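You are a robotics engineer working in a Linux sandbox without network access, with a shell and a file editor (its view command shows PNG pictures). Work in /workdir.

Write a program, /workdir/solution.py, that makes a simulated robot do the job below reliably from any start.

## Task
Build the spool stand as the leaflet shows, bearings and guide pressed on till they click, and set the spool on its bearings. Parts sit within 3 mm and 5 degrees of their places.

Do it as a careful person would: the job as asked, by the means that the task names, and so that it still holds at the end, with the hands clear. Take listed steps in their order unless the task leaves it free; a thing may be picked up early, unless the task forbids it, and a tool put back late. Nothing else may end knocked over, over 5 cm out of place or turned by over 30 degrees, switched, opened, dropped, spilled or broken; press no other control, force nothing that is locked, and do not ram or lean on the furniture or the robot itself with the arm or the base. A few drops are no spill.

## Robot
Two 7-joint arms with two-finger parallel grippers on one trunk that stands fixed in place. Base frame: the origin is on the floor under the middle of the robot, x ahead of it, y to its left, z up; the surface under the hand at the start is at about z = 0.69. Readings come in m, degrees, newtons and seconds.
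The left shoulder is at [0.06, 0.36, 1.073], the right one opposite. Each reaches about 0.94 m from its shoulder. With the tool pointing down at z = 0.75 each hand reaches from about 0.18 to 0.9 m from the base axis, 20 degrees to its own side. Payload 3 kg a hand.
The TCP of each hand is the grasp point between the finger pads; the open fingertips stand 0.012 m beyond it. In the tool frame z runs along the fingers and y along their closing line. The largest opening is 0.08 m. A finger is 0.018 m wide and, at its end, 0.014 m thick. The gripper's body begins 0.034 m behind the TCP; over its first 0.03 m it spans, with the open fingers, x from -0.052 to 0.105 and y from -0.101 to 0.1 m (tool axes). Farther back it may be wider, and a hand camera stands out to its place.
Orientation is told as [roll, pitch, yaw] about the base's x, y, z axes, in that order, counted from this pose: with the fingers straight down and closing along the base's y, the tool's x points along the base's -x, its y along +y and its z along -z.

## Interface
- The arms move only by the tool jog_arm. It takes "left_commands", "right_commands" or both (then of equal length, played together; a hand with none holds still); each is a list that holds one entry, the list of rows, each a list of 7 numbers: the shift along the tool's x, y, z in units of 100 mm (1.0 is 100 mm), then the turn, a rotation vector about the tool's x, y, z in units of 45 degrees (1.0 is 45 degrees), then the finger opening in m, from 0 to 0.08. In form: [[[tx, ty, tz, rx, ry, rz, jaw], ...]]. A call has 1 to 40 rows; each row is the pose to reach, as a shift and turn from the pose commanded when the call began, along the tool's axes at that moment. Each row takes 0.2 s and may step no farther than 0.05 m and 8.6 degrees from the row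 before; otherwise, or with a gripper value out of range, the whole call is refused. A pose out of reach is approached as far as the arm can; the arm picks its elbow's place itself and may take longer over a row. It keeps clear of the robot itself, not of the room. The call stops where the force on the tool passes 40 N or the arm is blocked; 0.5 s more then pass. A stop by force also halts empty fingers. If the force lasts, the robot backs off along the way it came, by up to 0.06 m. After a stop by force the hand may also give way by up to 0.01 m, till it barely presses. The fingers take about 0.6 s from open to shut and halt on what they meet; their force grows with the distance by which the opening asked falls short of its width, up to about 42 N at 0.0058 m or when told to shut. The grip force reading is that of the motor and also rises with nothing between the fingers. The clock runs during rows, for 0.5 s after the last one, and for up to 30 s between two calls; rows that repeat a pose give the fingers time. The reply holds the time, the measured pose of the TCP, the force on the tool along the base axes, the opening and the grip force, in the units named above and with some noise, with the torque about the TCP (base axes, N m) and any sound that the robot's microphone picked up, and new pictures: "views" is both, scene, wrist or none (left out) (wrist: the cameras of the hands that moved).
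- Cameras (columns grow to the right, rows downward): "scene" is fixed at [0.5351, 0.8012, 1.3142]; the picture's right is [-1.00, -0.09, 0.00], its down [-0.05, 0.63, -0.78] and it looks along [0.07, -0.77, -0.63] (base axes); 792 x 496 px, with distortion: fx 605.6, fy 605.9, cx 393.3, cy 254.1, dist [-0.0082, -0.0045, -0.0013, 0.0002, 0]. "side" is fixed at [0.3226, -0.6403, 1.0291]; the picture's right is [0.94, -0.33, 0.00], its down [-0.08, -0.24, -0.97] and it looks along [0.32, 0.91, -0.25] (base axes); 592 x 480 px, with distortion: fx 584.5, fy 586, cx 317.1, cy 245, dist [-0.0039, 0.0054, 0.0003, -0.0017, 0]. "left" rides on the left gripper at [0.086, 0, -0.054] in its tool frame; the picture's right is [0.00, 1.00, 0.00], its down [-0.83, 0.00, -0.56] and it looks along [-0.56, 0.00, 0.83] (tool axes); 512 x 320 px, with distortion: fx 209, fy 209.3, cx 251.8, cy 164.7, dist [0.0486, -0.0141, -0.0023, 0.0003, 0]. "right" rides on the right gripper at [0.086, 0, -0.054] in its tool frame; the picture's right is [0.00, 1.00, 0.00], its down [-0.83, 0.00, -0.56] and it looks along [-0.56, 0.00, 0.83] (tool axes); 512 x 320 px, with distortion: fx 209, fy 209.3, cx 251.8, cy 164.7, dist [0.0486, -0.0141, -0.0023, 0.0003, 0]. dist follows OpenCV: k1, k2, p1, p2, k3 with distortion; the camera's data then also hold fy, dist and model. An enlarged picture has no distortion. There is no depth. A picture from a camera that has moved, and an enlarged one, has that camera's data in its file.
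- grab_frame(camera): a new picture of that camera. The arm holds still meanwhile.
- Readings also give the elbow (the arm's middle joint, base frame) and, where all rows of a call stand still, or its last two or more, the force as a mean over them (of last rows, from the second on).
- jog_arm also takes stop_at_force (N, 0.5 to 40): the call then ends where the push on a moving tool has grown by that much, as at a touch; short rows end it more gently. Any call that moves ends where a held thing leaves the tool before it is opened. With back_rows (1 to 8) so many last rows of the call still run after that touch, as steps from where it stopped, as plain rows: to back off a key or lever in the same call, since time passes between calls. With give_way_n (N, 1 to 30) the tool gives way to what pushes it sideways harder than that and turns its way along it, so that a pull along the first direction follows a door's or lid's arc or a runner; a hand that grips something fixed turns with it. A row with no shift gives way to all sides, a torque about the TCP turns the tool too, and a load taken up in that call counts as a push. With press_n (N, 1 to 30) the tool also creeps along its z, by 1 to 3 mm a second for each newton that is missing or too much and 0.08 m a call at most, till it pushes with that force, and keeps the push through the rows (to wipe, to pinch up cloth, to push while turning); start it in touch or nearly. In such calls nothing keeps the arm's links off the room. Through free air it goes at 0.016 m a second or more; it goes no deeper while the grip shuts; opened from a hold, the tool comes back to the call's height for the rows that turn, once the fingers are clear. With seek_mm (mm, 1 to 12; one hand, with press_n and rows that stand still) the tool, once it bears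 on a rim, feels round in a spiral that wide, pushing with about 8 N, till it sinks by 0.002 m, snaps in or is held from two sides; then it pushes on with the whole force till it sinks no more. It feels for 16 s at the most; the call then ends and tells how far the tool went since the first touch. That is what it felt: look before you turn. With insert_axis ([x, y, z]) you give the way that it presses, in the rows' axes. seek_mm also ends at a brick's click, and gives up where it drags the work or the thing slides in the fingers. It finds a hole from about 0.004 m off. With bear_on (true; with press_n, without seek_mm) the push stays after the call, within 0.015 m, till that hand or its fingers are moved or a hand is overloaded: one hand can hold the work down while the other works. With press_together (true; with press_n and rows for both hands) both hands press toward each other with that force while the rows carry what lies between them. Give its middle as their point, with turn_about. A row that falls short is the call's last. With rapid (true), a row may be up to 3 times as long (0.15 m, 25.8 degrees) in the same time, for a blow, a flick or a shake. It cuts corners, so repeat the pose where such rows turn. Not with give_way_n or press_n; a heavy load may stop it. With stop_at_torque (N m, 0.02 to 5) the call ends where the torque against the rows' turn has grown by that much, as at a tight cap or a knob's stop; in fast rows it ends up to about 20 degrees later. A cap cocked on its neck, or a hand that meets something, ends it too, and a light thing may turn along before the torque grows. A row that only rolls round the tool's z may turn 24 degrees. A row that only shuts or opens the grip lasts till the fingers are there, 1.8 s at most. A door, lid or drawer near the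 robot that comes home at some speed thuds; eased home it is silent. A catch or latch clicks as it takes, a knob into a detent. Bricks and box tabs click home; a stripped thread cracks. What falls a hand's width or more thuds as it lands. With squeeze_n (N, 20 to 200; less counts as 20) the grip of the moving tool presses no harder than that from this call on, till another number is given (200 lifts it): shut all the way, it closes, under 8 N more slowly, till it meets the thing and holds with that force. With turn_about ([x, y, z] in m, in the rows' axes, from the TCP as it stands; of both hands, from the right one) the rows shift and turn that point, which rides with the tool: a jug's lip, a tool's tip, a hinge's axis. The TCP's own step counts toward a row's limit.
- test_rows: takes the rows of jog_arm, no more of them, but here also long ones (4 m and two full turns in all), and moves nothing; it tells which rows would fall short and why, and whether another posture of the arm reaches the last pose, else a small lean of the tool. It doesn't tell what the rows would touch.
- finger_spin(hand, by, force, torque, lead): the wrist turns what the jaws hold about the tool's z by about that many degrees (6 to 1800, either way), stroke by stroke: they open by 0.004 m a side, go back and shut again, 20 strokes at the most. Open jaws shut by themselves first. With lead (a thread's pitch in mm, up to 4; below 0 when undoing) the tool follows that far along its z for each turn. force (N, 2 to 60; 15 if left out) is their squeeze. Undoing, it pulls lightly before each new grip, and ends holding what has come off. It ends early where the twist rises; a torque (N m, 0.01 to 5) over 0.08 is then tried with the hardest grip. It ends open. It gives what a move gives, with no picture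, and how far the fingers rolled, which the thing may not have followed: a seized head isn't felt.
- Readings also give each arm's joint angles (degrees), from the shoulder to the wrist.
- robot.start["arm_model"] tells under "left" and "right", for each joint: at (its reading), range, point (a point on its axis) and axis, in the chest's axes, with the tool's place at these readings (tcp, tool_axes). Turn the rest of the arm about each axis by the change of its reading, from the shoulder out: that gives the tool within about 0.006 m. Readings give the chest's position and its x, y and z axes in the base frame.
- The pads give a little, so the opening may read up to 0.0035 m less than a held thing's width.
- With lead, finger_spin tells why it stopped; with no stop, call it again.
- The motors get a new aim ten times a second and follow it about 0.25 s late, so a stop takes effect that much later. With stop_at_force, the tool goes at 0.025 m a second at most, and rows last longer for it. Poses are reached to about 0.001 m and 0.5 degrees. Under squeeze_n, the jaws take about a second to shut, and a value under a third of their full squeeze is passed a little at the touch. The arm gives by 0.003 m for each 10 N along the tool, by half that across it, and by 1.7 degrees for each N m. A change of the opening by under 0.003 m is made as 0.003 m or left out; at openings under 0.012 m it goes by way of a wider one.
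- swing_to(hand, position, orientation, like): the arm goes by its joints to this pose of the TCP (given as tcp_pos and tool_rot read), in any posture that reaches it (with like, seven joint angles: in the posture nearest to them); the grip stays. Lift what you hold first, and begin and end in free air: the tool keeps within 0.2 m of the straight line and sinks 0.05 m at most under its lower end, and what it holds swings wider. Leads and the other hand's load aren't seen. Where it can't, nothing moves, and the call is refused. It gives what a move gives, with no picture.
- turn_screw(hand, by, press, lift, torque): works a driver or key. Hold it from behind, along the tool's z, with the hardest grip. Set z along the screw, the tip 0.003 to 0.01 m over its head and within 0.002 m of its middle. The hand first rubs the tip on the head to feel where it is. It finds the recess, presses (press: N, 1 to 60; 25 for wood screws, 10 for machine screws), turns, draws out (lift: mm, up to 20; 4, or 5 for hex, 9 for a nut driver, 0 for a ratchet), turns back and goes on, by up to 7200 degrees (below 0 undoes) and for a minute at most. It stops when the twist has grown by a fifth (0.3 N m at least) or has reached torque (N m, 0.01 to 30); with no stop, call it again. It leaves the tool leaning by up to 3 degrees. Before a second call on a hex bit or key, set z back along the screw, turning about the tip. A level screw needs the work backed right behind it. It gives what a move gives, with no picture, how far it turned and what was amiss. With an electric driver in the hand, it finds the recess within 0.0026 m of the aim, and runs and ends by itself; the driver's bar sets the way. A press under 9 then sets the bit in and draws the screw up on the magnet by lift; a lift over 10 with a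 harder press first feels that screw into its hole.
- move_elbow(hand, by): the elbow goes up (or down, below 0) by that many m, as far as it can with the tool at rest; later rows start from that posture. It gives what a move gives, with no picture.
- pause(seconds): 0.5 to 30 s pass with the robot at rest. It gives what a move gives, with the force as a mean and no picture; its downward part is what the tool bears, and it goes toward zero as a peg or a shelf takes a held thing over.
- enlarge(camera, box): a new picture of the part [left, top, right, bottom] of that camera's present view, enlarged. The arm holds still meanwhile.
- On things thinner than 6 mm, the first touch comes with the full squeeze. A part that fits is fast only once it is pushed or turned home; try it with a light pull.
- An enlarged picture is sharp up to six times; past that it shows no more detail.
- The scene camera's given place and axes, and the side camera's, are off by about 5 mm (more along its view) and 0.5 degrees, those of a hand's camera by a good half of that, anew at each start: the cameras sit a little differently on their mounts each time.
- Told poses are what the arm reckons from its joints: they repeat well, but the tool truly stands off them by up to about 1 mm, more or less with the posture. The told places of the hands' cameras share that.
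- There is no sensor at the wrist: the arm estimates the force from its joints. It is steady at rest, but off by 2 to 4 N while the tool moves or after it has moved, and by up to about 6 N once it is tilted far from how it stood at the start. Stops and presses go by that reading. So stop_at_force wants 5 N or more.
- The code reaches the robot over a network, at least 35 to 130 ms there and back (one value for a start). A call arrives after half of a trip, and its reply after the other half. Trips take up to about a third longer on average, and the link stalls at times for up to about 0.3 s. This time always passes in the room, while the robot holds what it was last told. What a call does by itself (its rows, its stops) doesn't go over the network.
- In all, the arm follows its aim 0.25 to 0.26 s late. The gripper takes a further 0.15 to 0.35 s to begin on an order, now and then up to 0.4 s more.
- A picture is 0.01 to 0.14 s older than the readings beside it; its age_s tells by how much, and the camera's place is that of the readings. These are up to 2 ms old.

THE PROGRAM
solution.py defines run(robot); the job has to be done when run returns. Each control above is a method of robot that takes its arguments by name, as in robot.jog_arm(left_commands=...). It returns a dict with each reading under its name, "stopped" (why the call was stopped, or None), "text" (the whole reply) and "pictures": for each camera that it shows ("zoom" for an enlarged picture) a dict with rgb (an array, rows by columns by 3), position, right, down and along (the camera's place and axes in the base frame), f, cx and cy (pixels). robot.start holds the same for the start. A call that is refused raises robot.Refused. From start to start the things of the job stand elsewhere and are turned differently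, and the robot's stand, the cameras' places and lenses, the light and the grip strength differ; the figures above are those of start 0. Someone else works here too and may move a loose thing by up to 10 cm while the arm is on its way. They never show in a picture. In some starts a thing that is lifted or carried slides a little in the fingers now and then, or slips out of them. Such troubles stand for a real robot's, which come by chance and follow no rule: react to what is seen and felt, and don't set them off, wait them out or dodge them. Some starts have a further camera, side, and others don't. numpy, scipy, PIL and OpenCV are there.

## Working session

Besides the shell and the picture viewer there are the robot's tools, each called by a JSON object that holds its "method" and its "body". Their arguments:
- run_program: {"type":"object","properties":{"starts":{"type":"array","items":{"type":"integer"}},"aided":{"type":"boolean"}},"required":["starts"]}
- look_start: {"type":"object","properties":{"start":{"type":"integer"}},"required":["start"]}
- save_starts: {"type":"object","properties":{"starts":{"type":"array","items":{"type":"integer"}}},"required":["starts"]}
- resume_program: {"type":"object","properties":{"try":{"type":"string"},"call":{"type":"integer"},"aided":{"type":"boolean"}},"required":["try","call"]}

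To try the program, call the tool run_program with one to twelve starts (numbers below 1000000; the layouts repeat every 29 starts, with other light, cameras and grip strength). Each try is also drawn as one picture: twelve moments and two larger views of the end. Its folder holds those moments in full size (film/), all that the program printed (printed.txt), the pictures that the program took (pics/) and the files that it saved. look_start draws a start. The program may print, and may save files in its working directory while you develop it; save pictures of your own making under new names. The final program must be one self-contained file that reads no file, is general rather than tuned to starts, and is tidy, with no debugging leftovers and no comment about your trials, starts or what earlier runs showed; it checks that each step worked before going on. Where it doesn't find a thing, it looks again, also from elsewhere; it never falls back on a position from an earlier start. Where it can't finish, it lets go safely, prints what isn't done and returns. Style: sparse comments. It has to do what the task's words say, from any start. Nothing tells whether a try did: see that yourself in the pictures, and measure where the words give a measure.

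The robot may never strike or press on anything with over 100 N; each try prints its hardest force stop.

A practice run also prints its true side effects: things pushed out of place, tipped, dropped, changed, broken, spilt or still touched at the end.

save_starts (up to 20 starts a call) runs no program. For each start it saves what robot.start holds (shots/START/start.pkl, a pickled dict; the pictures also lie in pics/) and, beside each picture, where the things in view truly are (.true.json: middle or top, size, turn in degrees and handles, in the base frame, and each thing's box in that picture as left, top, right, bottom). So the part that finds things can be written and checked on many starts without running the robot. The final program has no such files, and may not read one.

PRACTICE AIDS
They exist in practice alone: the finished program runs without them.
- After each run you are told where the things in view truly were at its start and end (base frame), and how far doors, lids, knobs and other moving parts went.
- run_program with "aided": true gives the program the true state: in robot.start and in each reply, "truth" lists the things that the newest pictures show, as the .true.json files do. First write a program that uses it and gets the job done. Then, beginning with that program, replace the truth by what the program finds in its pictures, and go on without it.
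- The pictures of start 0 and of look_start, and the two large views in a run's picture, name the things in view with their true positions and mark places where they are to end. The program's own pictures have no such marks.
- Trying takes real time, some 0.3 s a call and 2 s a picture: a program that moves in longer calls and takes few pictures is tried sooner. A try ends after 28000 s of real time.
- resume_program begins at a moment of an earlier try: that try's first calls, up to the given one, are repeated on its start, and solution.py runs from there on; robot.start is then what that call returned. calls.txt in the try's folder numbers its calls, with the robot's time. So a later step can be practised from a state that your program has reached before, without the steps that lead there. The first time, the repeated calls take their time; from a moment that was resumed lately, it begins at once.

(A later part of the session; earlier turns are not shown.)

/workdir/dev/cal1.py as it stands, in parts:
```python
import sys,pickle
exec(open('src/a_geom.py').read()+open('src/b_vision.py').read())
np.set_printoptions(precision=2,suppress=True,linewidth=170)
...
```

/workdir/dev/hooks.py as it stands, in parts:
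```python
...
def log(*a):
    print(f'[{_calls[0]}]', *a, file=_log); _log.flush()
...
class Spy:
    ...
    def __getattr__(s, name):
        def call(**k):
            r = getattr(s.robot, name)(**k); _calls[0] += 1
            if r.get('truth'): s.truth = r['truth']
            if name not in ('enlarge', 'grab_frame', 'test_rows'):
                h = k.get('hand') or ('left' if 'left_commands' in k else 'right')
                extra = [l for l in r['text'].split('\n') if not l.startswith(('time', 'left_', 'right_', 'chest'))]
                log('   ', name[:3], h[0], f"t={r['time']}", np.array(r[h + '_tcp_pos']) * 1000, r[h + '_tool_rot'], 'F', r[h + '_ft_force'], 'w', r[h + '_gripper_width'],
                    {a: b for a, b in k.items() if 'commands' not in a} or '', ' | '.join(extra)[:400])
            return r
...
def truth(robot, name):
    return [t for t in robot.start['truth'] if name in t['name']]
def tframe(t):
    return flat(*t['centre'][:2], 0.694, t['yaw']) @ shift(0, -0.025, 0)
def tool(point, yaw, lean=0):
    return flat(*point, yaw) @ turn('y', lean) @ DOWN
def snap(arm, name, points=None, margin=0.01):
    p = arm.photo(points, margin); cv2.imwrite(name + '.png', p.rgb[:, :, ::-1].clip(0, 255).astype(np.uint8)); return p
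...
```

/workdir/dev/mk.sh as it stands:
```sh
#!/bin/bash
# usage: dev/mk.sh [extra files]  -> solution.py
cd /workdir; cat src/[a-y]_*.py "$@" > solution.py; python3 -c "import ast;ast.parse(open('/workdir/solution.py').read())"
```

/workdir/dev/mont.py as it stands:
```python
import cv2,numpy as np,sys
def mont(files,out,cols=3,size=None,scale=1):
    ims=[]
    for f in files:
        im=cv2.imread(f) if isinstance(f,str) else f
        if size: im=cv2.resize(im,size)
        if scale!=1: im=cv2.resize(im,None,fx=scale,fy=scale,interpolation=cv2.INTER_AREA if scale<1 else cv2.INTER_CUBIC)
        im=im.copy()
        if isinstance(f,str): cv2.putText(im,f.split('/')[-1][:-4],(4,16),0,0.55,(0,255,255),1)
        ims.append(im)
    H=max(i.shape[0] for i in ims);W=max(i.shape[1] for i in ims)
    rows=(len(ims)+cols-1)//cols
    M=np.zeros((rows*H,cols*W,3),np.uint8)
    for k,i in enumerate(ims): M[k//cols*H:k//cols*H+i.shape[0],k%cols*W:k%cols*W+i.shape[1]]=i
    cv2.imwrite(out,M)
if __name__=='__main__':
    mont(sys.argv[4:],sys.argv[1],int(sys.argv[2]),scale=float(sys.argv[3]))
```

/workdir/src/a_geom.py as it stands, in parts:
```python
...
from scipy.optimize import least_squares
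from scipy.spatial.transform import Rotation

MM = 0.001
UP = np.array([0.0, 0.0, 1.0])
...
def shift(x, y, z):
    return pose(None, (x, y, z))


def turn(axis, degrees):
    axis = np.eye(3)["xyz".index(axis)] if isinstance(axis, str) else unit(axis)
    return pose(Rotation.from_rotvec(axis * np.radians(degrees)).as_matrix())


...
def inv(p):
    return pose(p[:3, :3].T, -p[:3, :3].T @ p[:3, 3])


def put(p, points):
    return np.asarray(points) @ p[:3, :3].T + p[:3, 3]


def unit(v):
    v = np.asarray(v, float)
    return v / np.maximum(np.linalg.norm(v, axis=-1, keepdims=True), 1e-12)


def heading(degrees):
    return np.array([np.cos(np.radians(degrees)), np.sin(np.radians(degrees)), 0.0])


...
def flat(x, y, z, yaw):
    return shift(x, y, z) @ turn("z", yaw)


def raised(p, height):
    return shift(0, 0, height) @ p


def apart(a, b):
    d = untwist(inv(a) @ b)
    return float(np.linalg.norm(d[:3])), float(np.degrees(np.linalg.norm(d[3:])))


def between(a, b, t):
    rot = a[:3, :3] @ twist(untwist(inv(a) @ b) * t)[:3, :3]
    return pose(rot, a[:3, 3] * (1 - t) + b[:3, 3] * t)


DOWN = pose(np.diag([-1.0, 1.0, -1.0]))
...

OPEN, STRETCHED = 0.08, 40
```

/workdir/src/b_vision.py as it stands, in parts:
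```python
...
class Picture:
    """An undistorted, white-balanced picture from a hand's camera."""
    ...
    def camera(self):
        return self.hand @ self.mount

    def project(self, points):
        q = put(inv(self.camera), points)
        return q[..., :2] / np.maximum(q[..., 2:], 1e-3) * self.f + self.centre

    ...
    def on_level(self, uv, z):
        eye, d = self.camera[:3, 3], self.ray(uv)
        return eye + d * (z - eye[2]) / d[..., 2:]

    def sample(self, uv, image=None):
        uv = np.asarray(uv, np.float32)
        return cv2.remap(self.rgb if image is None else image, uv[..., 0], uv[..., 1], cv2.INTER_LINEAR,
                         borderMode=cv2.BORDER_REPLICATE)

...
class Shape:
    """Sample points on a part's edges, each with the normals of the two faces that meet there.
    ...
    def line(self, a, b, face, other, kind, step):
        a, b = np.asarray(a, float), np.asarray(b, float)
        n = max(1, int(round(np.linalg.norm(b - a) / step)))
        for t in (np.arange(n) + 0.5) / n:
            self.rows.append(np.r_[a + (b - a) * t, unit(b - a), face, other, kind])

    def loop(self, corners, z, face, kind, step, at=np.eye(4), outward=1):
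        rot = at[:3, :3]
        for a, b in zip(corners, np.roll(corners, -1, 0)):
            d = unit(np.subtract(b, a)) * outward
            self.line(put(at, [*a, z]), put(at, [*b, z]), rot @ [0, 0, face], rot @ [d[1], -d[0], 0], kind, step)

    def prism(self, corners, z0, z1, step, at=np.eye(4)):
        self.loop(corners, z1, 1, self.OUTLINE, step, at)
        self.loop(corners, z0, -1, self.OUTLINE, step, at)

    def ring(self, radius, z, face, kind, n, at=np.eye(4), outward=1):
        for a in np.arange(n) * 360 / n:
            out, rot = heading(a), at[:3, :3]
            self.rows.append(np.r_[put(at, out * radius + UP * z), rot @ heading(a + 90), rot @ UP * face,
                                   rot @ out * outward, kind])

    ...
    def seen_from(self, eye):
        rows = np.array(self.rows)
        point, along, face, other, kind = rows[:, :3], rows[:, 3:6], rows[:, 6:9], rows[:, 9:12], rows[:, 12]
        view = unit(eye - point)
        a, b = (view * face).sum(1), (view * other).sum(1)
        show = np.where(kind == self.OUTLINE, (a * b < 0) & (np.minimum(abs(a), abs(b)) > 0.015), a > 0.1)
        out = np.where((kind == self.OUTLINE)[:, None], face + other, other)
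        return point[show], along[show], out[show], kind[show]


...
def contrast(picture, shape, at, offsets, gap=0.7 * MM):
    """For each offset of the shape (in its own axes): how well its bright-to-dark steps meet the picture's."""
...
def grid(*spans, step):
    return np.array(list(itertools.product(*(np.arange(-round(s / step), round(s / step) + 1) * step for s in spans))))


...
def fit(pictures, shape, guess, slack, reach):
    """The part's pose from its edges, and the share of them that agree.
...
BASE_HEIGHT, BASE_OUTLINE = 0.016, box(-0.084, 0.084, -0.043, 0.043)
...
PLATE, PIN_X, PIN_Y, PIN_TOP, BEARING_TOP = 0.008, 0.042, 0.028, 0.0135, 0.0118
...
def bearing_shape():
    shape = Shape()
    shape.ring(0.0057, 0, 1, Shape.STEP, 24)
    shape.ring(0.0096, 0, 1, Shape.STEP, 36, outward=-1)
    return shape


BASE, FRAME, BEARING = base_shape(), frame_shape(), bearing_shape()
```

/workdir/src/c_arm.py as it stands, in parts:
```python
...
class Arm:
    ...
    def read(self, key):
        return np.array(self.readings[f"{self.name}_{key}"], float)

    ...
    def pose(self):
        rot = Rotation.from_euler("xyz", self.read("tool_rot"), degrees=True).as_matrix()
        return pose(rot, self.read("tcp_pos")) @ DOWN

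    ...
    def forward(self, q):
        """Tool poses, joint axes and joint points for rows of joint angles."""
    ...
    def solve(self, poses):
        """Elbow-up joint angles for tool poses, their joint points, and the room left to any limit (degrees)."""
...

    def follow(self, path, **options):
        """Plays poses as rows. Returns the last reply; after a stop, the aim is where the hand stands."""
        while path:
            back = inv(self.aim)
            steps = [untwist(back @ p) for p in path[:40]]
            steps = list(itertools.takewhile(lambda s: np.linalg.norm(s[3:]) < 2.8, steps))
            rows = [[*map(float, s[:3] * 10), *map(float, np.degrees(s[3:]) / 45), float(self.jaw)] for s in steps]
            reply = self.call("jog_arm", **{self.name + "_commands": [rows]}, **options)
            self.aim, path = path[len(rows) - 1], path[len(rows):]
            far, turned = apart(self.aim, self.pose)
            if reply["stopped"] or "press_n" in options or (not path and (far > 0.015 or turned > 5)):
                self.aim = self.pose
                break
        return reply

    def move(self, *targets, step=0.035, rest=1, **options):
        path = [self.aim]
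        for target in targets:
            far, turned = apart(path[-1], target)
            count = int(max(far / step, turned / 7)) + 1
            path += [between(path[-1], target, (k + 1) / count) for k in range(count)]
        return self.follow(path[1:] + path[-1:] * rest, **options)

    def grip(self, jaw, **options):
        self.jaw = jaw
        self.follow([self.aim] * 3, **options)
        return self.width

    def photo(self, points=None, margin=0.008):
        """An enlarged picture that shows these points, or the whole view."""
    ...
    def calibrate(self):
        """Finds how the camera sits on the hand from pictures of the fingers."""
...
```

View /workdir/pics/a.png

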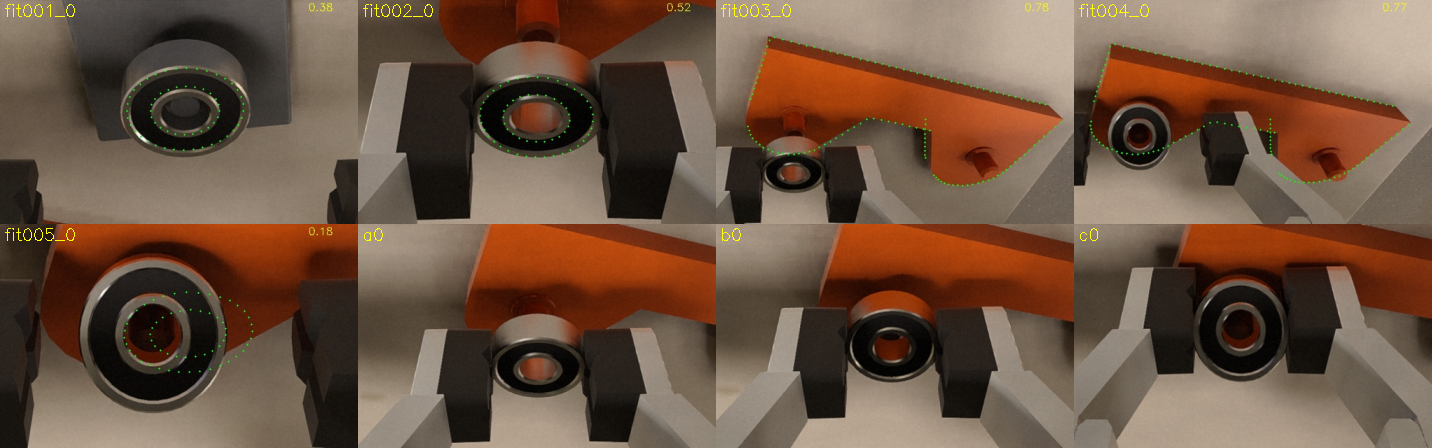

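```bash
cd /workdir; d=runs/010_start0; sed -n '22,28p' $d/calls.txt | cut -c1-400; grep -E '^\[(22|33)\]' $d/log.txt | cut -c200-; cat > dev/lib.py <<'EOF'
import sys,pickle,glob,os
sys.path.insert(0,'/workdir/dev')
exec(''.join(open(f).read() for f in sorted(glob.glob('/workdir/src/[a-y]_*.py'))))
from mont import mont
np.set_printoptions(precision=2,suppress=True,linewidth=170)
def loadfit(path):
    ps,guess,slack,reach,at=pickle.load(open(path,'rb')); out=[]
    for d in ps:
        p=Picture.__new__(Picture); p.__dict__.update(d); p.rgb=d['rgb'].astype(np.float32); out.append(p)
    return out,guess,slack,reach,at
def P(p): return f'{np.round(p[:3,3]*1000,2)} rpy{np.round(Rotation.from_matrix(p[:3,:3]).as_euler("xyz",degrees=True),2)}'
def overlay(p,pts,col=(0,255,0),im=None):
    im=p.rgb[:,:,::-1].clip(0,255).astype(np.uint8).copy() if im is None else im
    for u in p.project(pts):
        if abs(u).max()<5000: cv2.circle(im,tuple(np.round(u).astype(int)),1,col,-1)
    return im
EOF
cat > dev/geo4.py <<'EOF'
from lib import *
# rectified radial profile of the bearing top from several views
ims=[]
for f,c in(('runs/010_start0/fit001.pkl',None),('runs/010_start0/fit006.pkl',None)):
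    (p,),g,_,_,at=loadfit(f)
    c=p.on_level(p.project(at[:3,3]),0.709)
    s=np.arange(-150,151)*0.1*MM
    X,Y=np.meshgrid(s,s); pts=np.stack([X,Y,0*X],-1)+c
    im=p.sample(p.project(pts)); ims.append(cv2.resize(im[:,:,::-1].clip(0,255).astype(np.uint8),None,fx=2,fy=2)); print(c*1000,p.camera[:3,3]*1000)
    for row in (im[148:153].mean((0,2)),im[:,148:153].mean((1,2))):
        d=gaussian_filter1d(row,1,order=1); 
        print([(round(s[i]*1000,1),int(d[i])) for i in range(1,300) if abs(d[i])>2.5 and abs(d[i])>=abs(d[i-1]) and abs(d[i])>=abs(d[i+1])])
mont(ims,'pics/a.png',2)
EOF
python3 dev/geo4.py
```

```text
22 27.5 s jog_arm
23 27.5 s enlarge
24 30.1 s jog_arm
25 30.2 s enlarge
26 32.4 s jog_arm
27 33.4 s jog_arm
28 33.5 s enlarge
and): the force on the tool changed by as much as was asked; the commanded pose now lies on the row's line, as far along as the tool got
d in row 2 (left hand): the force on the tool passed its limit at 40 N (the readings are from after the stop); the commanded pose is now the measured one
[526.23 106.74 709.  ] [531.17  20.77 789.65]
[(np.float64(-11.0), 6), (np.float64(-10.7), -4), (np.float64(-9.7), -3), (np.float64(-9.3), -10), (np.float64(-5.9), 17), (np.float64(-5.5), -4), (np.float64(-4.4), -10), (np.float64(-2.2), 4), (np.float64(2.2), -3), (np.float64(2.8), -4), (np.float64(3.9), 10), (np.float64(5.3), 8), (np.float64(5.7), -20), (np.float64(9.1), 20), (np.float64(9.5), -8), (np.float64(10.5), 21), (np.float64(10.9), -24)]
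[(np.float64(-10.4), 10), (np.float64(-9.8), -16), (np.float64(-8.7), -7), (np.float64(-5.2), 22), (np.float64(-4.5), -15), (np.float64(-3.5), -3), (np.float64(1.4), -4), (np.float64(4.7), 17), (np.float64(5.5), -10), (np.float64(6.5), -13), (np.float64(9.9), 16), (np.float64(10.7), -4), (np.float64(11.8), 16)]
[532.92  54.4  709.  ] [535.9  -29.45 775.48]
[(np.float64(-10.9), 17), (np.float64(-10.5), -12), (np.float64(-9.1), -16), (np.float64(-5.7), 17), (np.float64(-4.3), 4), (np.float64(-4.0), -15), (np.float64(4.1), 20), (np.float64(4.4), -9), (np.float64(5.9), -16), (np.float64(9.3), 28), (np.float64(9.6), -14), (np.float64(10.7), 16), (np.float64(11.0), -22), (np.float64(14.5), 3), (np.float64(14.8), -6)]
[(np.float64(-10.9), 6), (np.float64(-10.3), -13), (np.float64(-9.2), -7), (np.float64(-5.8), 21), (np.float64(-5.1), -10), (np.float64(-4.0), -4), (np.float64(4.1), 15), (np.float64(4.9), -7), (np.float64(6.0), -11), (np.float64(9.3), 16), (np.float64(10.1), -3), (np.float64(11.2), -2)]
```

View /workdir/pics/a.png

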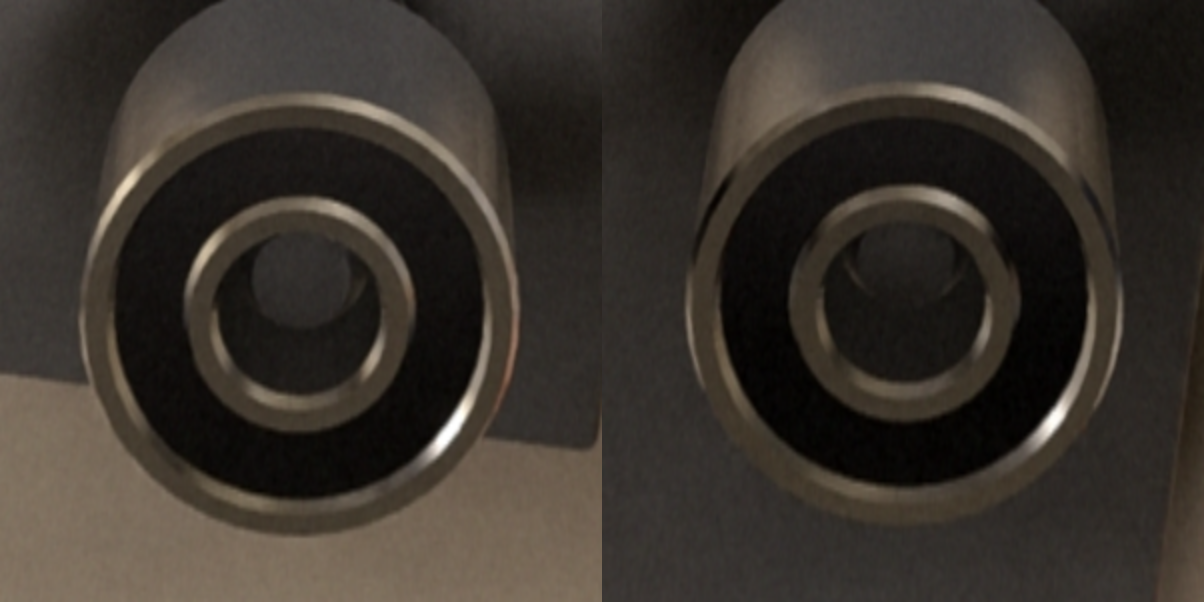

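```bash
cd /workdir; python3 - <<'EOF'
s=open('src/b_vision.py').read()
s=s.replace('''shape.ring(0.0057, 0, 1, Shape.STEP, 24)
    shape.ring(0.0096, 0, 1, Shape.STEP, 36, outward=-1)''','''shape.ring(0.0058, -0.0003, 1, Shape.STEP, 24)
    shape.ring(0.00922, -0.0003, 1, Shape.STEP, 36, outward=-1)''')
s=s.replace('''        self.loop(corners, z0, -1, self.OUTLINE, step, at)
''','''        self.loop(corners, z0, -1, self.OUTLINE, step, at)
        sides = [at[:3, :3] @ [d[1], -d[0], 0] for d in unit(np.roll(corners, -1, 0) - corners)]
        for corner, face, other in zip(corners, sides, np.roll(sides, 1, 0)):
            self.line(put(at, [*corner, z0]), put(at, [*corner, z1]), face, other, self.OUTLINE, step / 2)
''')
s=s.replace('''        show = np.where(kind == self.OUTLINE, (a * b < 0) & (np.minimum(abs(a), abs(b)) > 0.015), a > 0.1)''','''        show = np.where(kind == self.OUTLINE, a * b < 0, a > 0.1)''')
open('src/b_vision.py','w').write(s)
s=open('src/c_arm.py').read()
s=s.replace('''            if reply["stopped"] or "press_n" in options or (not path and (far > 0.015 or turned > 5)):
                self.aim = self.pose
                break
''','''            if reply["stopped"] or (not path and not touching and (far > 0.0018 or turned > 1.2)):
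                self.aim = self.pose
                break
''').replace("def follow(self, path, **options):","def follow(self, path, touching=False, **options):")
open('src/c_arm.py','w').write(s)
s=open('src/a_geom.py').read()
s=s.replace('''OPEN, STRETCHED''','''

def hold(point, yaw, lean=0):
    """Tool pose at a point: fingers down, camera toward yaw + 180, the hand leaning toward yaw."""
    return flat(*point, yaw) @ turn("y", lean) @ DOWN


OPEN, STRETCHED''')
open('src/a_geom.py','w').write(s)
s=open('dev/hooks.py').read()
s=s.replace("not l.startswith(('time', 'left_', 'right_', 'chest'))","not l.startswith(('time', 'left_', 'right_', 'chest','stops so far')) and 'joints allow' not in l")
s=s.replace("' | '.join(extra)[:400]","' | '.join(extra).replace('the force on the tool changed by as much as was asked; the commanded pose now lies on the row\\'s line, as far along as the tool got','touch')[:300]")
s=s.replace("r[h + '_tool_rot'], 'F', r[h + '_ft_force']","np.array(r[h + '_tool_rot']), 'F', np.array(r[h + '_ft_force'])")
open('dev/hooks.py','w').write(s)
EOF
cat > dev/t1.py <<'EOF'
from lib import *
for n in(1,2,5,6,7,10):
    ps,g,sl,re,at=loadfit(f'runs/010_start0/fit{n:03d}.pkl')
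    off=grid(0.008,0.008,0,step=0.7*MM); sc=contrast(ps[0],BEARING,g,off)
    at,s=fit(ps,BEARING,g@shift(*off[sc.argmax()]),sl,0.0015); print(n,sc.max(),s,P(at),P(inv(ps[0].hand)@at))
st=pickle.load(open('shots/0/start.pkl','rb'))
class Rb: start=st
L,R=Arm(Rb,'left',st),Arm(Rb,'right',st)
for pos in((0.56,0.2,0.86),(0.6,0.25,0.86),(0.5,0.3,0.86)):
  for al in(45,60,75):
    z=heading(al); out=[]
    for x in(heading(al-90),UP,heading(al+90)):
        T=pose(np.stack([x,np.cross(z,x),z],1),np.array(pos)-z*0.05); q,_,room=R.solve(T); out.append(q[0].round())
    print(pos,al,*out,L.solve(hold(pos,al+180))[0].round())
EOF
python3 dev/t1.py
```

```text
1 0.99264693 0.9166666666666666 [526.17 106.66 709.93] rpy[0. 0. 0.] [ 1.14  0.52 25.07] rpy[179.99   0.04 -89.86]
2 1.0 0.8076923076923077 [582.16 188.27 721.45] rpy[0.21 1.09 0.16] [-1.97  0.03  6.95] rpy[-179.77   -1.07  -90.  ]
5 0.4484046 0.18333333333333332 [584.77 176.73 708.82] rpy[  0.51  -0.23 -16.25] [ 1.97 -2.16  7.39] rpy[-179.4     0.18  -73.6 ]
6 0.9872057 0.9 [532.98  54.24 709.45] rpy[0. 0. 0.] [ 3.25 -1.47 11.26] rpy[-179.93   -0.03  -89.85]
7 0.34344614 0.8333333333333334 [503.73 204.25 731.1 ] rpy[ 0.94 -0.25  0.18] [ 4.24  0.09 -2.61] rpy[-179.16    0.37  -90.  ]
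10 0.4305049 0.2 [502.83 204.78 704.81] rpy[  0.15   0.2  -15.57] [ 4.75  0.26 13.48] rpy[-179.94   -0.03  -74.24]
(0.56, 0.2, 0.86) 45 [ 50.  66.   0. 100.   5. -76. -91.] [  50.   66.    0.  100.    5.  -76. -181.] [ 50.  66.   0. 100.   5. -76.  89.] [[  18.   16.    0.  133.   -0.   31. -117.]]
(0.56, 0.2, 0.86) 60 [ 43.  40.   0. 116. 162.  67.  97.] [ 43.  40.   0. 116. 162.  67.   7.] [ 43.  40.   0. 116. 162.  67. -83.] [[  18.   16.    0.  133.   -0.   31. -102.]]
(0.56, 0.2, 0.86) 75 [ 38.  42.   0. 111. 140.  69. 107.] [ 38.  42.   0. 111. 140.  69.  17.] [ 38.  42.   0. 111. 140.  69. -73.] [[ 18.  16.   0. 133.  -0.  31. -87.]]
(0.6, 0.25, 0.86) 45 [ 50.  73.   0.  83.   6. -66. -92.] [  50.   73.    0.   83.    6.  -66. -182.] [ 50.  73.   0.  83.   6. -66.  88.] [[  12.   20.    0.  127.   -0.   33. -123.]]
(0.6, 0.25, 0.86) 60 [ 45.  47.   0. 101. 162.  59.  99.] [ 45.  47.   0. 101. 162.  59.   9.] [ 45.  47.   0. 101. 162.  59. -81.] [[  12.   20.    0.  127.   -0.   33. -108.]]
(0.6, 0.25, 0.86) 75 [ 40.  50.   0.  96. 140.  63. 111.] [ 40.  50.   0.  96. 140.  63.  21.] [ 40.  50.   0.  96. 140.  63. -69.] [[ 12.  20.   0. 127.  -0.  33. -93.]]
(0.5, 0.3, 0.86) 45 [  60.   44.    0.  106. -163.   62.   82.] [  60.   44.    0.  106. -163.   62.   -8.] [  60.   44.    0.  106. -163.   62.  -98.] [[   8.    6.    0.  148.   -0.   26. -127.]]
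(0.5, 0.3, 0.86) 60 [ 54.  70.   0.  89.  -6. -70. -88.] [  54.   70.    0.   89.   -6.  -70. -178.] [ 54.  70.   0.  89.  -6. -70.  92.] [[   8.    6.    0.  148.   -0.   26. -112.]]
(0.5, 0.3, 0.86) 75 [ 50.  45.   0. 105. 151.  63. 104.] [ 50.  45.   0. 105. 151.  63.  14.] [ 50.  45.   0. 105. 151.  63. -76.] [[  8.   6.   0. 148.  -0.  26. -97.]]
```

```bash
cd /workdir; cat > dev/t1.py <<'EOF'
from lib import *
st=pickle.load(open('shots/0/start.pkl','rb'))
class Rb: start=st
L,R=Arm(Rb,'left',st),Arm(Rb,'right',st)
for pos in((0.58,0.2,0.8),(0.62,0.3,0.8),(0.55,0.36,0.8)):
  for al,be in((50,45),(70,45),(90,45),(60,55)):
    z=heading(al)*np.cos(np.radians(be))-UP*np.sin(np.radians(be)); out=[]; side=heading(al-90)
    for x in(side,np.cross(side,z),-side):
        T=pose(np.stack([x,np.cross(z,x),z],1),np.array(pos)-z*0.05); q,_,room=R.solve(T); out.append(q[0].round())
    print(pos,al,be,out[0],out[1][6],out[2][6],room.round(),L.solve(hold(pos,al+180,-be))[0].round())
EOF
python3 dev/t1.py
```

```text
(0.58, 0.2, 0.8) 50 45 [ 45.  46.   0. 109. -11. -20. -83.] -173.0 97.0 [13.] [[   6.   39.    0.  107.   39.   69. -149.]]
(0.58, 0.2, 0.8) 70 45 [  48.   43.    0.   96.   99.   15. -205.] 65.0 -25.0 [48.] [[   6.   34.    0.  116.   54.   58. -145.]]
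(0.58, 0.2, 0.8) 90 45 [  43.   45.    0.   94.   78.   32. -204.] 66.0 -24.0 [54.] [[   8.   30.    0.  124.   72.   47. -144.]]
(0.58, 0.2, 0.8) 60 55 [  51.   43.    0.   99.   60.    6. -158.] 112.0 22.0 [39.] [[   3.   41.    0.  107.   50.   74. -150.]]
(0.62, 0.3, 0.8) 50 45 [ 49.  59.   0.  81.  -2.  -6. -89.] -179.0 91.0 [27.] [[  -4.   44.    0.   96.   32.   77. -152.]]
(0.62, 0.3, 0.8) 70 45 [  51.   59.    0.   72.   69.   14. -172.] 98.0 8.0 [32.] [[  -5.   39.    0.  107.   45.   66. -146.]]
(0.62, 0.3, 0.8) 90 45 [  46.   62.    0.   65.   62.   34. -182.] 88.0 -2.0 [25.] [[  -4.   34.    0.  116.   61.   54. -142.]]
(0.62, 0.3, 0.8) 60 55 [  50.   59.    0.   74.   24.   14. -121.] -211.0 59.0 [34.] [[  -7.   46.    0.   95.   41.   82. -150.]]
(0.55, 0.36, 0.8) 50 45 [ 51.  61.   0.  73. -53.   1. -36.] -126.0 -216.0 [-7.] [[ -10.   36.    0.  111.   29.   73. -158.]]
(0.55, 0.36, 0.8) 70 45 [  59.   60.    0.   71.   65.    9. -163.] 107.0 17.0 [31.] [[ -12.   32.    0.  120.   42.   64. -153.]]
(0.55, 0.36, 0.8) 90 45 [  53.   61.    0.   66.   64.   28. -179.] 91.0 1.0 [26.] [[ -12.   28.    0.  128.   58.   54. -150.]]
(0.55, 0.36, 0.8) 60 55 [  56.   60.    0.   73.   10.   13. -103.] -193.0 77.0 [33.] [[ -13.   39.    0.  109.   37.   79. -157.]]
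```

```bash
cd /workdir; cat > src/d_room.py <<'EOF'


# ---------------------------------------------------------------- what the hands have to keep off

def block(x0, x1, y0, y1, z0, z1, step=0.007):
    spans = ((x0, x1), (y0, y1), (z0, z1))
    points = np.array(list(itertools.product(*(np.linspace(a, b, int((b - a) / step) + 2) for a, b in spans))))
    return points[np.isclose(points[:, :, None], spans).any((1, 2))]


def drum(radius, z0, z1, step=0.007):
    points = block(-radius, radius, -radius, radius, z0, z1, step)
    points[:, :2] *= np.minimum(1, radius / (np.linalg.norm(points[:, :2], axis=1, keepdims=True) + 1e-9))
    return points


PLATE_CLOUD = np.concatenate([FRAME.points(np.eye(4))[::2], block(-0.05, 0.05, 0.006, 0.014, -0.004, 0.004, 0.01)])
CLOUDS = {
    "base": block(-0.084, 0.084, -0.043, 0.043, -BASE_HEIGHT, 0, 0.009),
    "frame": np.concatenate([PLATE_CLOUD] + [drum(0.011, 0.005, 0.015) + (x, PIN_Y, 0) for x in (-PIN_X, PIN_X)]),
    "bearing": drum(0.011, -0.007, 0),
    "board": block(-0.128, 0.128, -0.02, 0.02, -0.004, 0, 0.009),
    "guide": np.concatenate([block(-0.005, 0.005, -0.005, 0.005, 0, 0.056), block(-0.005, 0.005, -0.011, 0.011, 0.056, 0.078)]),
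    "spool": drum(0.07, -0.023, 0.023, 0.01),
    "cradle": block(-0.05, 0.05, -0.03, 0.03, 0, 0.018, 0.009),
    "leaflet": block(0, 0, -0.22, 0.22, 0, 0.3, 0.016),
}


class Thing:
    def __init__(self, kind, at):
        self.kind, self.at = kind, at

    @property
    def place(self):
        return self.at[:3, 3]

    @property
    def cloud(self):
        return put(self.at, CLOUDS[self.kind])


def hand_boxes(jaw):
    """Boxes (low corner, high corner) round the fingers, the gripper's body and its camera."""
    boxes = [((-0.022, -0.104, -0.05), (0.022, 0.104, -0.034)), ((-0.032, -0.104, -0.105), (0.032, 0.104, -0.05)),
             ((-0.052, -0.018, -0.08), (0, 0.018, -0.036)), ((0, -0.024, -0.092), (0.107, 0.024, -0.036))]
    for inner, outer, z0, z1 in ((0, 0.015, -0.008, 0.012), (0.002, 0.022, -0.021, -0.008), (0.006, 0.029, -0.034, -0.021)):
        boxes += [((-0.01, jaw / 2 + inner, z0), (0.01, jaw / 2 + outer, z1)),
                  ((-0.01, -jaw / 2 - outer, z0), (0.01, -jaw / 2 - inner, z1))]
    return np.array(boxes)


class Room:
    def __init__(self, table):
        self.table, self.things = table, []

    def all(self, kind):
        return [thing for thing in self.things if thing.kind == kind]

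    def tree(self, skip=()):
        return cKDTree(np.concatenate([t.cloud for t in self.things if t not in skip] + [[(9.0, 9.0, 9.0)]]))

    def clearance(self, arm, poses, jaw, skip=(), limit=0.03):
        """For each tool pose, the gap between the arm and the things (up to limit); below 0 where it cannot go."""
        poses, tree, boxes = np.array(poses).reshape(-1, 4, 4), self.tree(skip), hand_boxes(jaw)
        _, joints, room = arm.solve(poses)
        middle, half = boxes.mean(1), (boxes[:, 1] - boxes[:, 0]) / 2
        gaps = np.full(len(poses), -1.0)
        for k in np.flatnonzero(room > 0):
            at, (elbow, wrist, flange) = poses[k], joints[k, [3, 4, 6]]
            balls = np.array([put(at, (0, 0, -0.125)), put(at, (0, 0, -0.2)), wrist, 0.8 * wrist + 0.2 * elbow])
            gap = (tree.query(balls, distance_upper_bound=0.2)[0] - (0.05, 0.065, 0.085, 0.07)).min()
            near = put(inv(at), tree.data[tree.query_ball_point(put(at, (0, 0, -0.045)), 0.13 + limit)])
            if len(near):
                gap = min(gap, np.linalg.norm((abs(near[:, None] - middle) - half).clip(0), axis=2).min())
            height = put(at, middle)[:, 2] - half @ abs(at[2, :3]) - self.table
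            gaps[k] = min(gap, height[:4].min(), limit) if height[4:].min() > -0.002 else 0
        return gaps
EOF
python3 - <<'EOF'
s=open('/workdir/src/a_geom.py').read()
s=s.replace("from scipy.spatial.transform","from scipy.spatial import cKDTree\nfrom scipy.spatial.transform")
open('/workdir/src/a_geom.py','w').write(s)
s=open('/workdir/src/c_arm.py').read()
s=s.replace('''    def grip(self''','''    def route(self, target, height):
        """Poses that rise, cross at this height while the joints turn evenly, and come down on the target."""
        ends = [raised(p, max(0, height - p[2, 3])) for p in (self.aim, target)]
        q0, q1 = self.read("joint angles"), self.solve(target)[0][0]
        share = np.linspace(0, 1, int(max(abs(q1 - q0).max() / 15, apart(*ends)[0] / 0.04)) + 2)[1:-1]
        turns = self.forward(q0 + np.outer(share, q1 - q0))[0] if len(share) else []
        return [ends[0], *(pose(p[:3, :3], between(*ends, t)[:3, 3]) for p, t in zip(turns, share)), ends[1], target]

    def grip(self''')
open('/workdir/src/c_arm.py','w').write(s)
EOF
cat > dev/x_frame.py <<'EOF'

def axes(x,z,pos): return pose(np.stack([x,np.cross(z,x),z],1).astype(float),pos)
def run(robot):
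    robot=Spy(robot); readings=dict(robot.start)
    L,R=Arm(robot,'left',readings),Arm(robot,'right',readings)
    R.move(hold((0.5,-0.2,1.0),0,15)); R.calibrate()
    R.move(flat(0.45,-0.42,1.0,-20)@DOWN)
    L.move(flat(0.56,0.25,0.95,0)@turn('y',15)@DOWN); L.calibrate(); log(P(L.mount))
    F=tframe(truth(robot,'frame')[0]); bs=truth(robot,'bearing')
    for k,side in enumerate((1,-1)):
        b=bs[k]; B=flat(*b['centre'][:2],0.709,0)
        L.jaw=0.045
        g=tool(B[:3,3]+UP*0.006,90)
        L.move(*L.route(raised(g,0.02),0.76),rest=2)
        p=L.photo(BEARING.points(B),0.012)
        off=grid(0.008,0.008,0,step=0.7*MM); sc=contrast(p,BEARING,B,off)
        B,s=fit([p],BEARING,B@shift(*off[sc.argmax()]),(0.002,0.002,0.002,0,0,0),0.0015)
        g=tool(B[:3,3]+UP*0.0045,90)
        L.move(g); L.grip(0.0); H=inv(L.pose)@B
        L.move(raised(L.aim,0.03),step=0.01)
        pin=put(F,(side*PIN_X,PIN_Y,PIN_TOP))
        t=tool(pin+UP*0.0115,90)
        L.move(*L.route(raised(t,0.008),0.76),rest=2)
        p=L.photo(BEARING.points(L.pose@H),0.012)
        Bh,s=fit([p],BEARING,p.hand@H,(0.002,0.002,0.002,3,3,0),0.002); H=inv(p.hand)@Bh; log('in hand',P(H))
        p=L.photo(FRAME.points(F))
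        F,s=fit([p],FRAME,F,(0.003,0.003,0.002,0.5,0.5,2),0.004)
        pin=put(F,(side*PIN_X,PIN_Y,PIN_TOP))
        t=shift(*(pin+UP*0.007-Bh[:3,3]))@p.hand; log('target',P(t))
        L.move(raised(t,0.002),step=0.003)
        L.move(raised(t,-0.008),step=0.001,stop_at_force=8); snap(L,f'a{k}',pin,0.03)
        L.grip(0.034); L.move(raised(L.aim,0.015)); L.grip(0.009)
        Bp=F@shift(side*PIN_X,PIN_Y,BEARING_TOP+0.005)
        t=tool(Bp[:3,3]+UP*0.012,90)
        L.move(raised(t,0.003)); snap(L,f'b{k}',pin,0.03)
        L.move(raised(t,-0.02),step=0.001,stop_at_force=33);snap(L,f'c{k}',pin,0.03)
        L.move(raised(L.aim,0.02)); L.grip(0.04)
        Bp=F@shift(side*PIN_X,PIN_Y,BEARING_TOP)
        p=L.photo(FRAME.points(F)); F,s=fit([p],FRAME,F,(0.003,0.003,0.002,0.5,0.5,2),0.004)
        Bp=F@shift(side*PIN_X,PIN_Y,BEARING_TOP)
        p=L.photo(BEARING.points(Bp),0.012); Bp,s=fit([p],BEARING,Bp,(0.002,0.002,0.003,0,0,0),0.003); log('on frame',P(inv(F)@Bp))
    X,Y,Z=np.eye(3); s=1
    EDGE=axes(-s*X,-Z,(0,0.010,0.0095)); END=axes(Y,-s*X,(s*0.05,0.004,0)); FACE=axes(-s*X,-Y,(0,0.024,0))
    L.jaw=0.036
    L.move(*L.route(raised(F@EDGE,0.03),0.76),rest=2)
    F,_=fit([L.photo(FRAME.points(F))],FRAME,F,(0.003,0.003,0.002,0.5,0.5,2),0.004)
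    L.move(F@EDGE); L.grip(0); H=inv(L.pose)@F
    M=hold((0.58,0.24,0.82),260,-45)
    L.move(*L.route(M,0.82),rest=2)
    p=L.photo(FRAME.points(L.pose@H)); F1,_=fit([p],FRAME,p.hand@H,(0.003,0.003,0.002,3,3,3),0.004); log('in hand',P(inv(F1)@p.hand))
    R.jaw=0.03
    R.move(*R.route(F1@END@shift(0,0,-0.06),0.95),rest=2); snap(R,'d0')
    R.move(F1@END,step=0.015); snap(L,'d1'); snap(R,'d2'); R.grip(0); HR=inv(R.pose)@F1
    L.grip(0.036); L.move(L.aim@shift(0,0,-0.09))
    F2=M@inv(FACE)
    R.move(F2@inv(HR)); L.jaw=0.03
    L.move(M@shift(0,0,-0.035),rest=2)
    p=L.photo(FRAME.points(F2)); F2,_=fit([p],FRAME,F2,(0.002,0.002,0.002,2,2,2),0.004)
    L.move(F2@FACE,step=0.015); L.grip(0); H=inv(L.pose)@F2
    R.grip(0.03); R.move(R.aim@shift(0,0,-0.08)); R.move(*R.route(hold((0.45,-0.42,1.0),-20),0.95))
    p=L.photo(FRAME.points(L.pose@H)); F2,_=fit([p],FRAME,p.hand@H,(0.002,0.002,0.002,2,2,2),0.003); log('in hand',P(inv(F2)@p.hand))
    pickle.dump((L.mount,R.mount,H),open('state.pkl','wb'))
EOF
dev/mk.sh dev/hooks.py dev/x_frame.py
```

```text
(no output)
```

{"method": "run_program", "body": {"starts": [0], "aided": true}}

```text
start 0: the program ran to its end; ended at 120 s after 80 calls; force stops 0; side effects: sp frame0 is still touched; picture: runs/011_start0/film.png
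truly, at the start (base frame, m): stand base middle [0.706, 0.13, 0.698], turned -111.0 degrees; side frame middle [0.541, 0.195, 0.699], turned -16.0 degrees; side frame middle [0.603, 0.361, 0.699], turned 157.0 degrees; sample spool middle [0.668, -0.139, 0.766], turned -11.0 degrees; ball bearing middle [0.527, 0.108, 0.705], turned -82.0 degrees; ball bearing middle [0.534, 0.056, 0.705], turned -82.0 degrees; ball bearing middle [0.541, 0.003, 0.705], turned -82.0 degrees; ball bearing middle [0.548, -0.049, 0.705], turned -82.0 degrees; filament guide middle [0.555, -0.102, 0.733], turned -82.0 degrees; spool cradle middle [0.668, -0.139, 0.698], turned -11.0 degrees; peg board middle [0.541, 0.003, 0.699], turned -82.0 degrees
truly, at the end (base frame, m): stand base middle [0.706, 0.13, 0.698], turned -111.0 degrees; side frame middle [0.575, 0.243, 0.82], turned -101.0 degrees; side frame middle [0.603, 0.361, 0.699], turned 157.0 degrees; sample spool middle [0.668, -0.139, 0.766], turned -11.0 degrees; ball bearing middle [0.691, 0.372, 0.693], turned 81.0 degrees; ball bearing middle [0.577, 0.275, 0.792], turned -100.0 degrees; ball bearing middle [0.541, 0.003, 0.705], turned -82.0 degrees; ball bearing middle [0.548, -0.049, 0.705], turned -82.0 degrees; filament guide middle [0.555, -0.102, 0.733], turned -82.0 degrees; peg board middle [0.54, 0.003, 0.699], turned -82.0 degrees; spool cradle middle [0.668, -0.139, 0.698], turned -11.0 degrees; leaflet middle [0.969, 0.079, 0.823], turned -97.0 degrees; roller middle [0.765, -0.539, 0.749], turned -90.0 degrees; roller middle [0.771, -0.591, 0.749], turned -90.0 degrees
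```

```bash
cd /workdir; d=$(ls -d runs/* | tail -1); tail -n +10 $d/log.txt | cut -c1-250 | sed 's/  */ /g'; python3 dev/mont.py pics/a.png 4 0.7 $d/[abc]0.png $d/fit005_0.jpg $d/fit01[1-4]_0.jpg $d/d[012].png
```

```text
[13] fit1 None share 0.37 [526.15 101.61 714.03] rpy[0. 0. 0.] moved [-0.15 -5.69 5.03] [0. 0. 0.]
[14] jog l t=20.1 [525.7 101.5 718.2] [-0.1 -0.1 90. ] F [-1.1 -0.9 -0.3] w 0.0444 
[15] jog l t=22.0 [525.8 101.5 718.2] [-0.1 -0.1 90. ] F [-0.8 -1.3 -0.2] w 0.0206 
[16] jog l t=23.6 [525.8 101.8 748.9] [-0.1 -0.1 90. ] F [ 0.6 -1.3 -0.9] w 0.0206 
[17] jog l t=25.6 [581.7 186.5 727.2] [-0.2 0. 89.9] F [ 0.3 0.2 -0.4] w 0.0206 
[18] fit2 None share 0.45 [581.41 188.37 721.5 ] rpy[ 0.81 4. -0.07] moved [-0.65 1.76 -1.52] [0.88 4.02 0. ]
[18] in hand [-1.86 0.3 5.7 ] rpy[-179.22 -4.12 -90.02]
[19] fit3 orange share 0.83 [533.26 170.14 694.13] rpy[ 0.1 0.22 -15.94] moved [-0.59 -1.03 0.13] [0.1 0.22 0.06]
[19] target [581.67 183.62 720.21] rpy[-179.89 0.03 -90.1 ]
[20] jog l t=27.1 [582. 184.1 723.5] [-0.2 0. 89.9] F [-1.6 0.3 2.1] w 0.0206 
[21] jog l t=28.9 [582.2 184. 723.2] [-0.1 0. 89.9] F [-1.1 0.4 0. ] w 0.0206 {'stop_at_force': 8} stopped in row 6 (left hand): touch
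[23] jog l t=30.6 [582.3 184.1 723.2] [-0.1 0. 89.9] F [-0.9 0.2 -0.8] w 0.0336 
[24] jog l t=31.5 [581.6 183.7 737.6] [-0.2 0. 89.9] F [-0.4 -0.8 -0.5] w 0.0336 
[25] jog l t=33.1 [581.6 183.7 737.6] [-0.2 0. 89.9] F [-0.5 -0.7 -0.6] w 0.0096 
[26] jog l t=34.1 [581.5 184.6 728.4] [-0.3 0.1 89.9] F [-1. 1. 6.6] w 0.0096 
[28] jog l t=38.2 [584. 184.4 728.7] [-0.7 0.2 89.9] F [-1. 0.3 5.5] w 0.0096 {'stop_at_force': 33} stopped in row 17 (left hand): touch
[30] jog l t=39.2 [583.7 185.1 746.5] [-0.6 0.2 89.9] F [-0.3 0.3 -0.3] w 0.0096 
[31] jog l t=40.8 [583.8 185.1 746.6] [-0.6 0.2 89.9] F [-0.3 0.4 -0.2] w 0.0406 
[32] fit4 orange share 0.82 [534.57 170.13 693.86] rpy[ 0.13 0.25 -16.22] moved [ 1.26 0.35 -0.26] [ 0.04 0.02 -0.27]
[33] fit5 None share 0.12 [581.56 209.3 676.28] rpy[ 0.13 0.25 -16.22] moved [ -7.75 22.7 -29.36] [0. 0. 0.]
[33] on frame [ 34.25 50.7 -17.56] rpy[0. 0. 0.]
[34] jog l t=43.4 [533.9 55.5 735.6] [ 0. 0. 90.1] F [0.1 0.8 0.1] w 0.0444 
[35] fit6 None share 0.92 [532.95 53.99 709.79] rpy[0. 0. 0.] moved [ 0.35 -0.61 0.79] [0. 0. 0.]
[36] jog l t=44.5 [532.6 53.5 715. ] [ 0. 0. 90.1] F [-0.8 -1.4 0.9] w 0.0444 
[37] jog l t=46.1 [532.6 53.5 714.9] [ 0. 0. 90.1] F [-0.7 -1.4 0.8] w 0.0209 
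[38] jog l t=47.7 [532.9 53.8 745.2] [ 0. 0. 90.1] F [ 0.3 -0.2 -0.8] w 0.0209 
[39] jog l t=50.7 [501.9 208. 727.6] [ 0.3 0. 90.2] F [ 0.5 0.3 -0.3] w 0.0209 
[40] fit7 None share 0.33 [501.83 211.83 720.41] rpy[7.61 6.42 0.47] moved [-0.37 3.34 -2.09] [7.54 6.13 0. ]
[40] in hand [-3.83 0.02 7.2 ] rpy[-172.43 -6.11 -90.3 ]
[41] fit8 orange share 0.86 [534.55 170.15 693.57] rpy[ 0.06 0.15 -16.31] moved [-0.03 0.02 -0.3 ] [-0.07 -0.1 -0.09]
[41] target [502.2 204.97 721.4 ] rpy[179.7 0.04 -89.84]
[42] jog l t=52.1 [502. 205.2 724. ] [ 0.2 0. 90.2] F [ 0.2 -0.2 0.4] w 0.0209 
[43] jog l t=54.0 [502.4 204.5 720.2] [ 0.3 0. 90.2] F [ 0. -0.5 0.4] w 0.0209 {'stop_at_force': 8} stopped in row 7 (left hand): touch
[45] jog l t=55.5 [502.4 204.4 720.2] [ 0.3 0. 90.2] F [-0.1 -0.5 0.5] w 0.0339 
[46] jog l t=56.5 [502.3 204.4 735.1] [ 0.3 0. 90.2] F [ 0.3 0.7 -0.7] w 0.0339 
[47] jog l t=58.1 [502.3 204.4 735.2] [ 0.3 0. 90.2] F [ 0.3 0.5 -0.7] w 0.0096 
[48] jog l t=59.0 [502.1 208.6 726.7] [ 0.2 0. 90.2] F [0.1 0.8 4.2] w 0.0096 
[50] jog l t=64.2 [503. 208.5 718.2] [ 0. 0.2 90.2] F [-1.4 0.5 4. ] w 0.0096 {'stop_at_force': 33} heard: snap | stopped in row 22 (left hand): touch
[52] jog l t=65.3 [501.9 208.8 737.3] [ 0. 0.2 90.3] F [-1. 0.3 0.4] w 0.0096 
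[53] jog l t=67.1 [501.9 208.8 737.3] [ 0. 0.2 89.8] F [-0.9 0.4 1.2] w 0.0397 
[54] fit9 orange share 0.95 [535.61 168.22 693.59] rpy[ 0.07 0.15 -15.43] moved [ 1.57 -1.56 0.03] [ 0.01 -0. 0.88]
[55] fit10 None share 0.38 [502.94 200.72 711.17] rpy[ 0.07 0.15 -15.43] moved [ 1.81 -5.35 5.65] [0. 0. 0.]
[55] on frame [-40.19 22.65 17.45] rpy[0. 0. 0.]
[56] jog l t=72.3 [537. 178.3 732.6] [ 0.3 0.2 -15.8] F [ 0. -0.1 1. ] w 0.0357 
[57] fit11 orange share 0.90 [535.76 168.43 694.1 ] rpy[ -0. -0.26 -15.37] moved [0.09 0.24 0.51] [-0.07 -0.41 0.06]
[58] jog l t=73.5 [537.2 179. 702.8] [ 0.3 -0.2 -15.8] F [ 0. 0.5 -0.9] w 0.0357 
[59] jog l t=75.1 [537.5 178.8 702.5] [ 0.4 -0.3 -15.8] F [ 1.3 -0.6 -1.2] w 0.0191 
[60] jog l t=81.5 [579.8 238.9 819.7] [ 0.1 -44.9 -100.1] F [-1.4 -1.7 -0.5] w 0.0186 heard: thud
[61] fit12 orange share 0.86 [568.18 230.85 809.4 ] rpy[ -0.49 -43.99 -99.91] moved [-1.32 0.52 -5.98] [-0.01 0.87 -0.34]
[61] in hand [ 0. 9.94 14.39] rpy[179.59 0.91 179.91]
[62] jog r t=88.7 [536.3 38.3 959.6] [-35.4 -20.8 142. ] F [ 0.5 -2.4 0.3] w 0.0296 
[63] jog r t=91.2 [558.2 152.5 885.5] [-45.9 -0.3 169.8] F [ 0.2 -3.2 -0.3] w 0.0296 
[65] jog r t=93.1 [565.1 194.9 843.9] [-45.9 -0.3 169.8] F [-1. -3. 0.2] w 0.0296 
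[68] jog r t=94.9 [565.2 194.7 844. ] [-45.9 -0.3 169.7] F [-0.9 -3.3 0.1] w 0.0078 
[69] jog l t=96.5 [579.7 239.2 819.5] [ 0.1 -44.8 -100.1] F [-1.3 -0.4 -0.5] w 0.0357 
[70] jog l t=97.9 [590.7 302.2 883.4] [ 0.1 -44.8 -100.1] F [-0.7 -1.9 -0.3] w 0.0357 
[71] jog r t=101.5 [571.4 191.3 840.9] [ 0.1 45.3 -100.2] F [-0.8 -4. 1.4] w 0.0078 
[72] jog l t=102.8 [583.6 263.9 844.2] [ 0.1 -44.8 -100.1] F [-1.1 -1.4 -1.2] w 0.0296 
[73] fit13 orange share 0.78 [577.63 223.66 802.79] rpy[ 90.14 -45.21 -100.47] moved [-0.5 0.16 -0.5 ] [-0.19 -0.33 0.21]
[74] jog l t=104.4 [579.9 239.9 819.1] [ 0. -44.9 -100.7] F [-1.6 -1.4 0. ] w 0.0296 
[75] jog l t=106.0 [580.2 240. 819. ] [ 0. -44.9 -100.6] F [-0.2 -1.9 0.1] w 0.007 
[76] jog r t=107.6 [571.1 191.6 840.9] [ 0.1 45.2 -100.2] F [-0.5 -3.4 1.6] w 0.0296 
[77] jog r t=109.0 [560.6 135.4 897.5] [ 0.1 45.2 -100.1] F [-0.6 -3. 0.3] w 0.0296 
[78] jog r t=115.4 [ 494. -198.5 980. ] [-5. 6.5 99.3] F [-0.2 -0.7 1.9] w 0.0296 
[79] jog r t=120.0 [ 449.4 -419.7 1000. ] [ 0. -0.1 -20. ] F [0.8 0. 0.3] w 0.0296 
[80] fit14 orange share 0.85 [576.89 223.94 802.45] rpy[ 90.15 -45.16 -100.6 ] moved [-0.45 0.11 0.5 ] [-0.04 -0.07 -0.06]
[80] in hand [ 0.29 23.05 -0.1 ] rpy[-89.81 0.02 179.74]
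```

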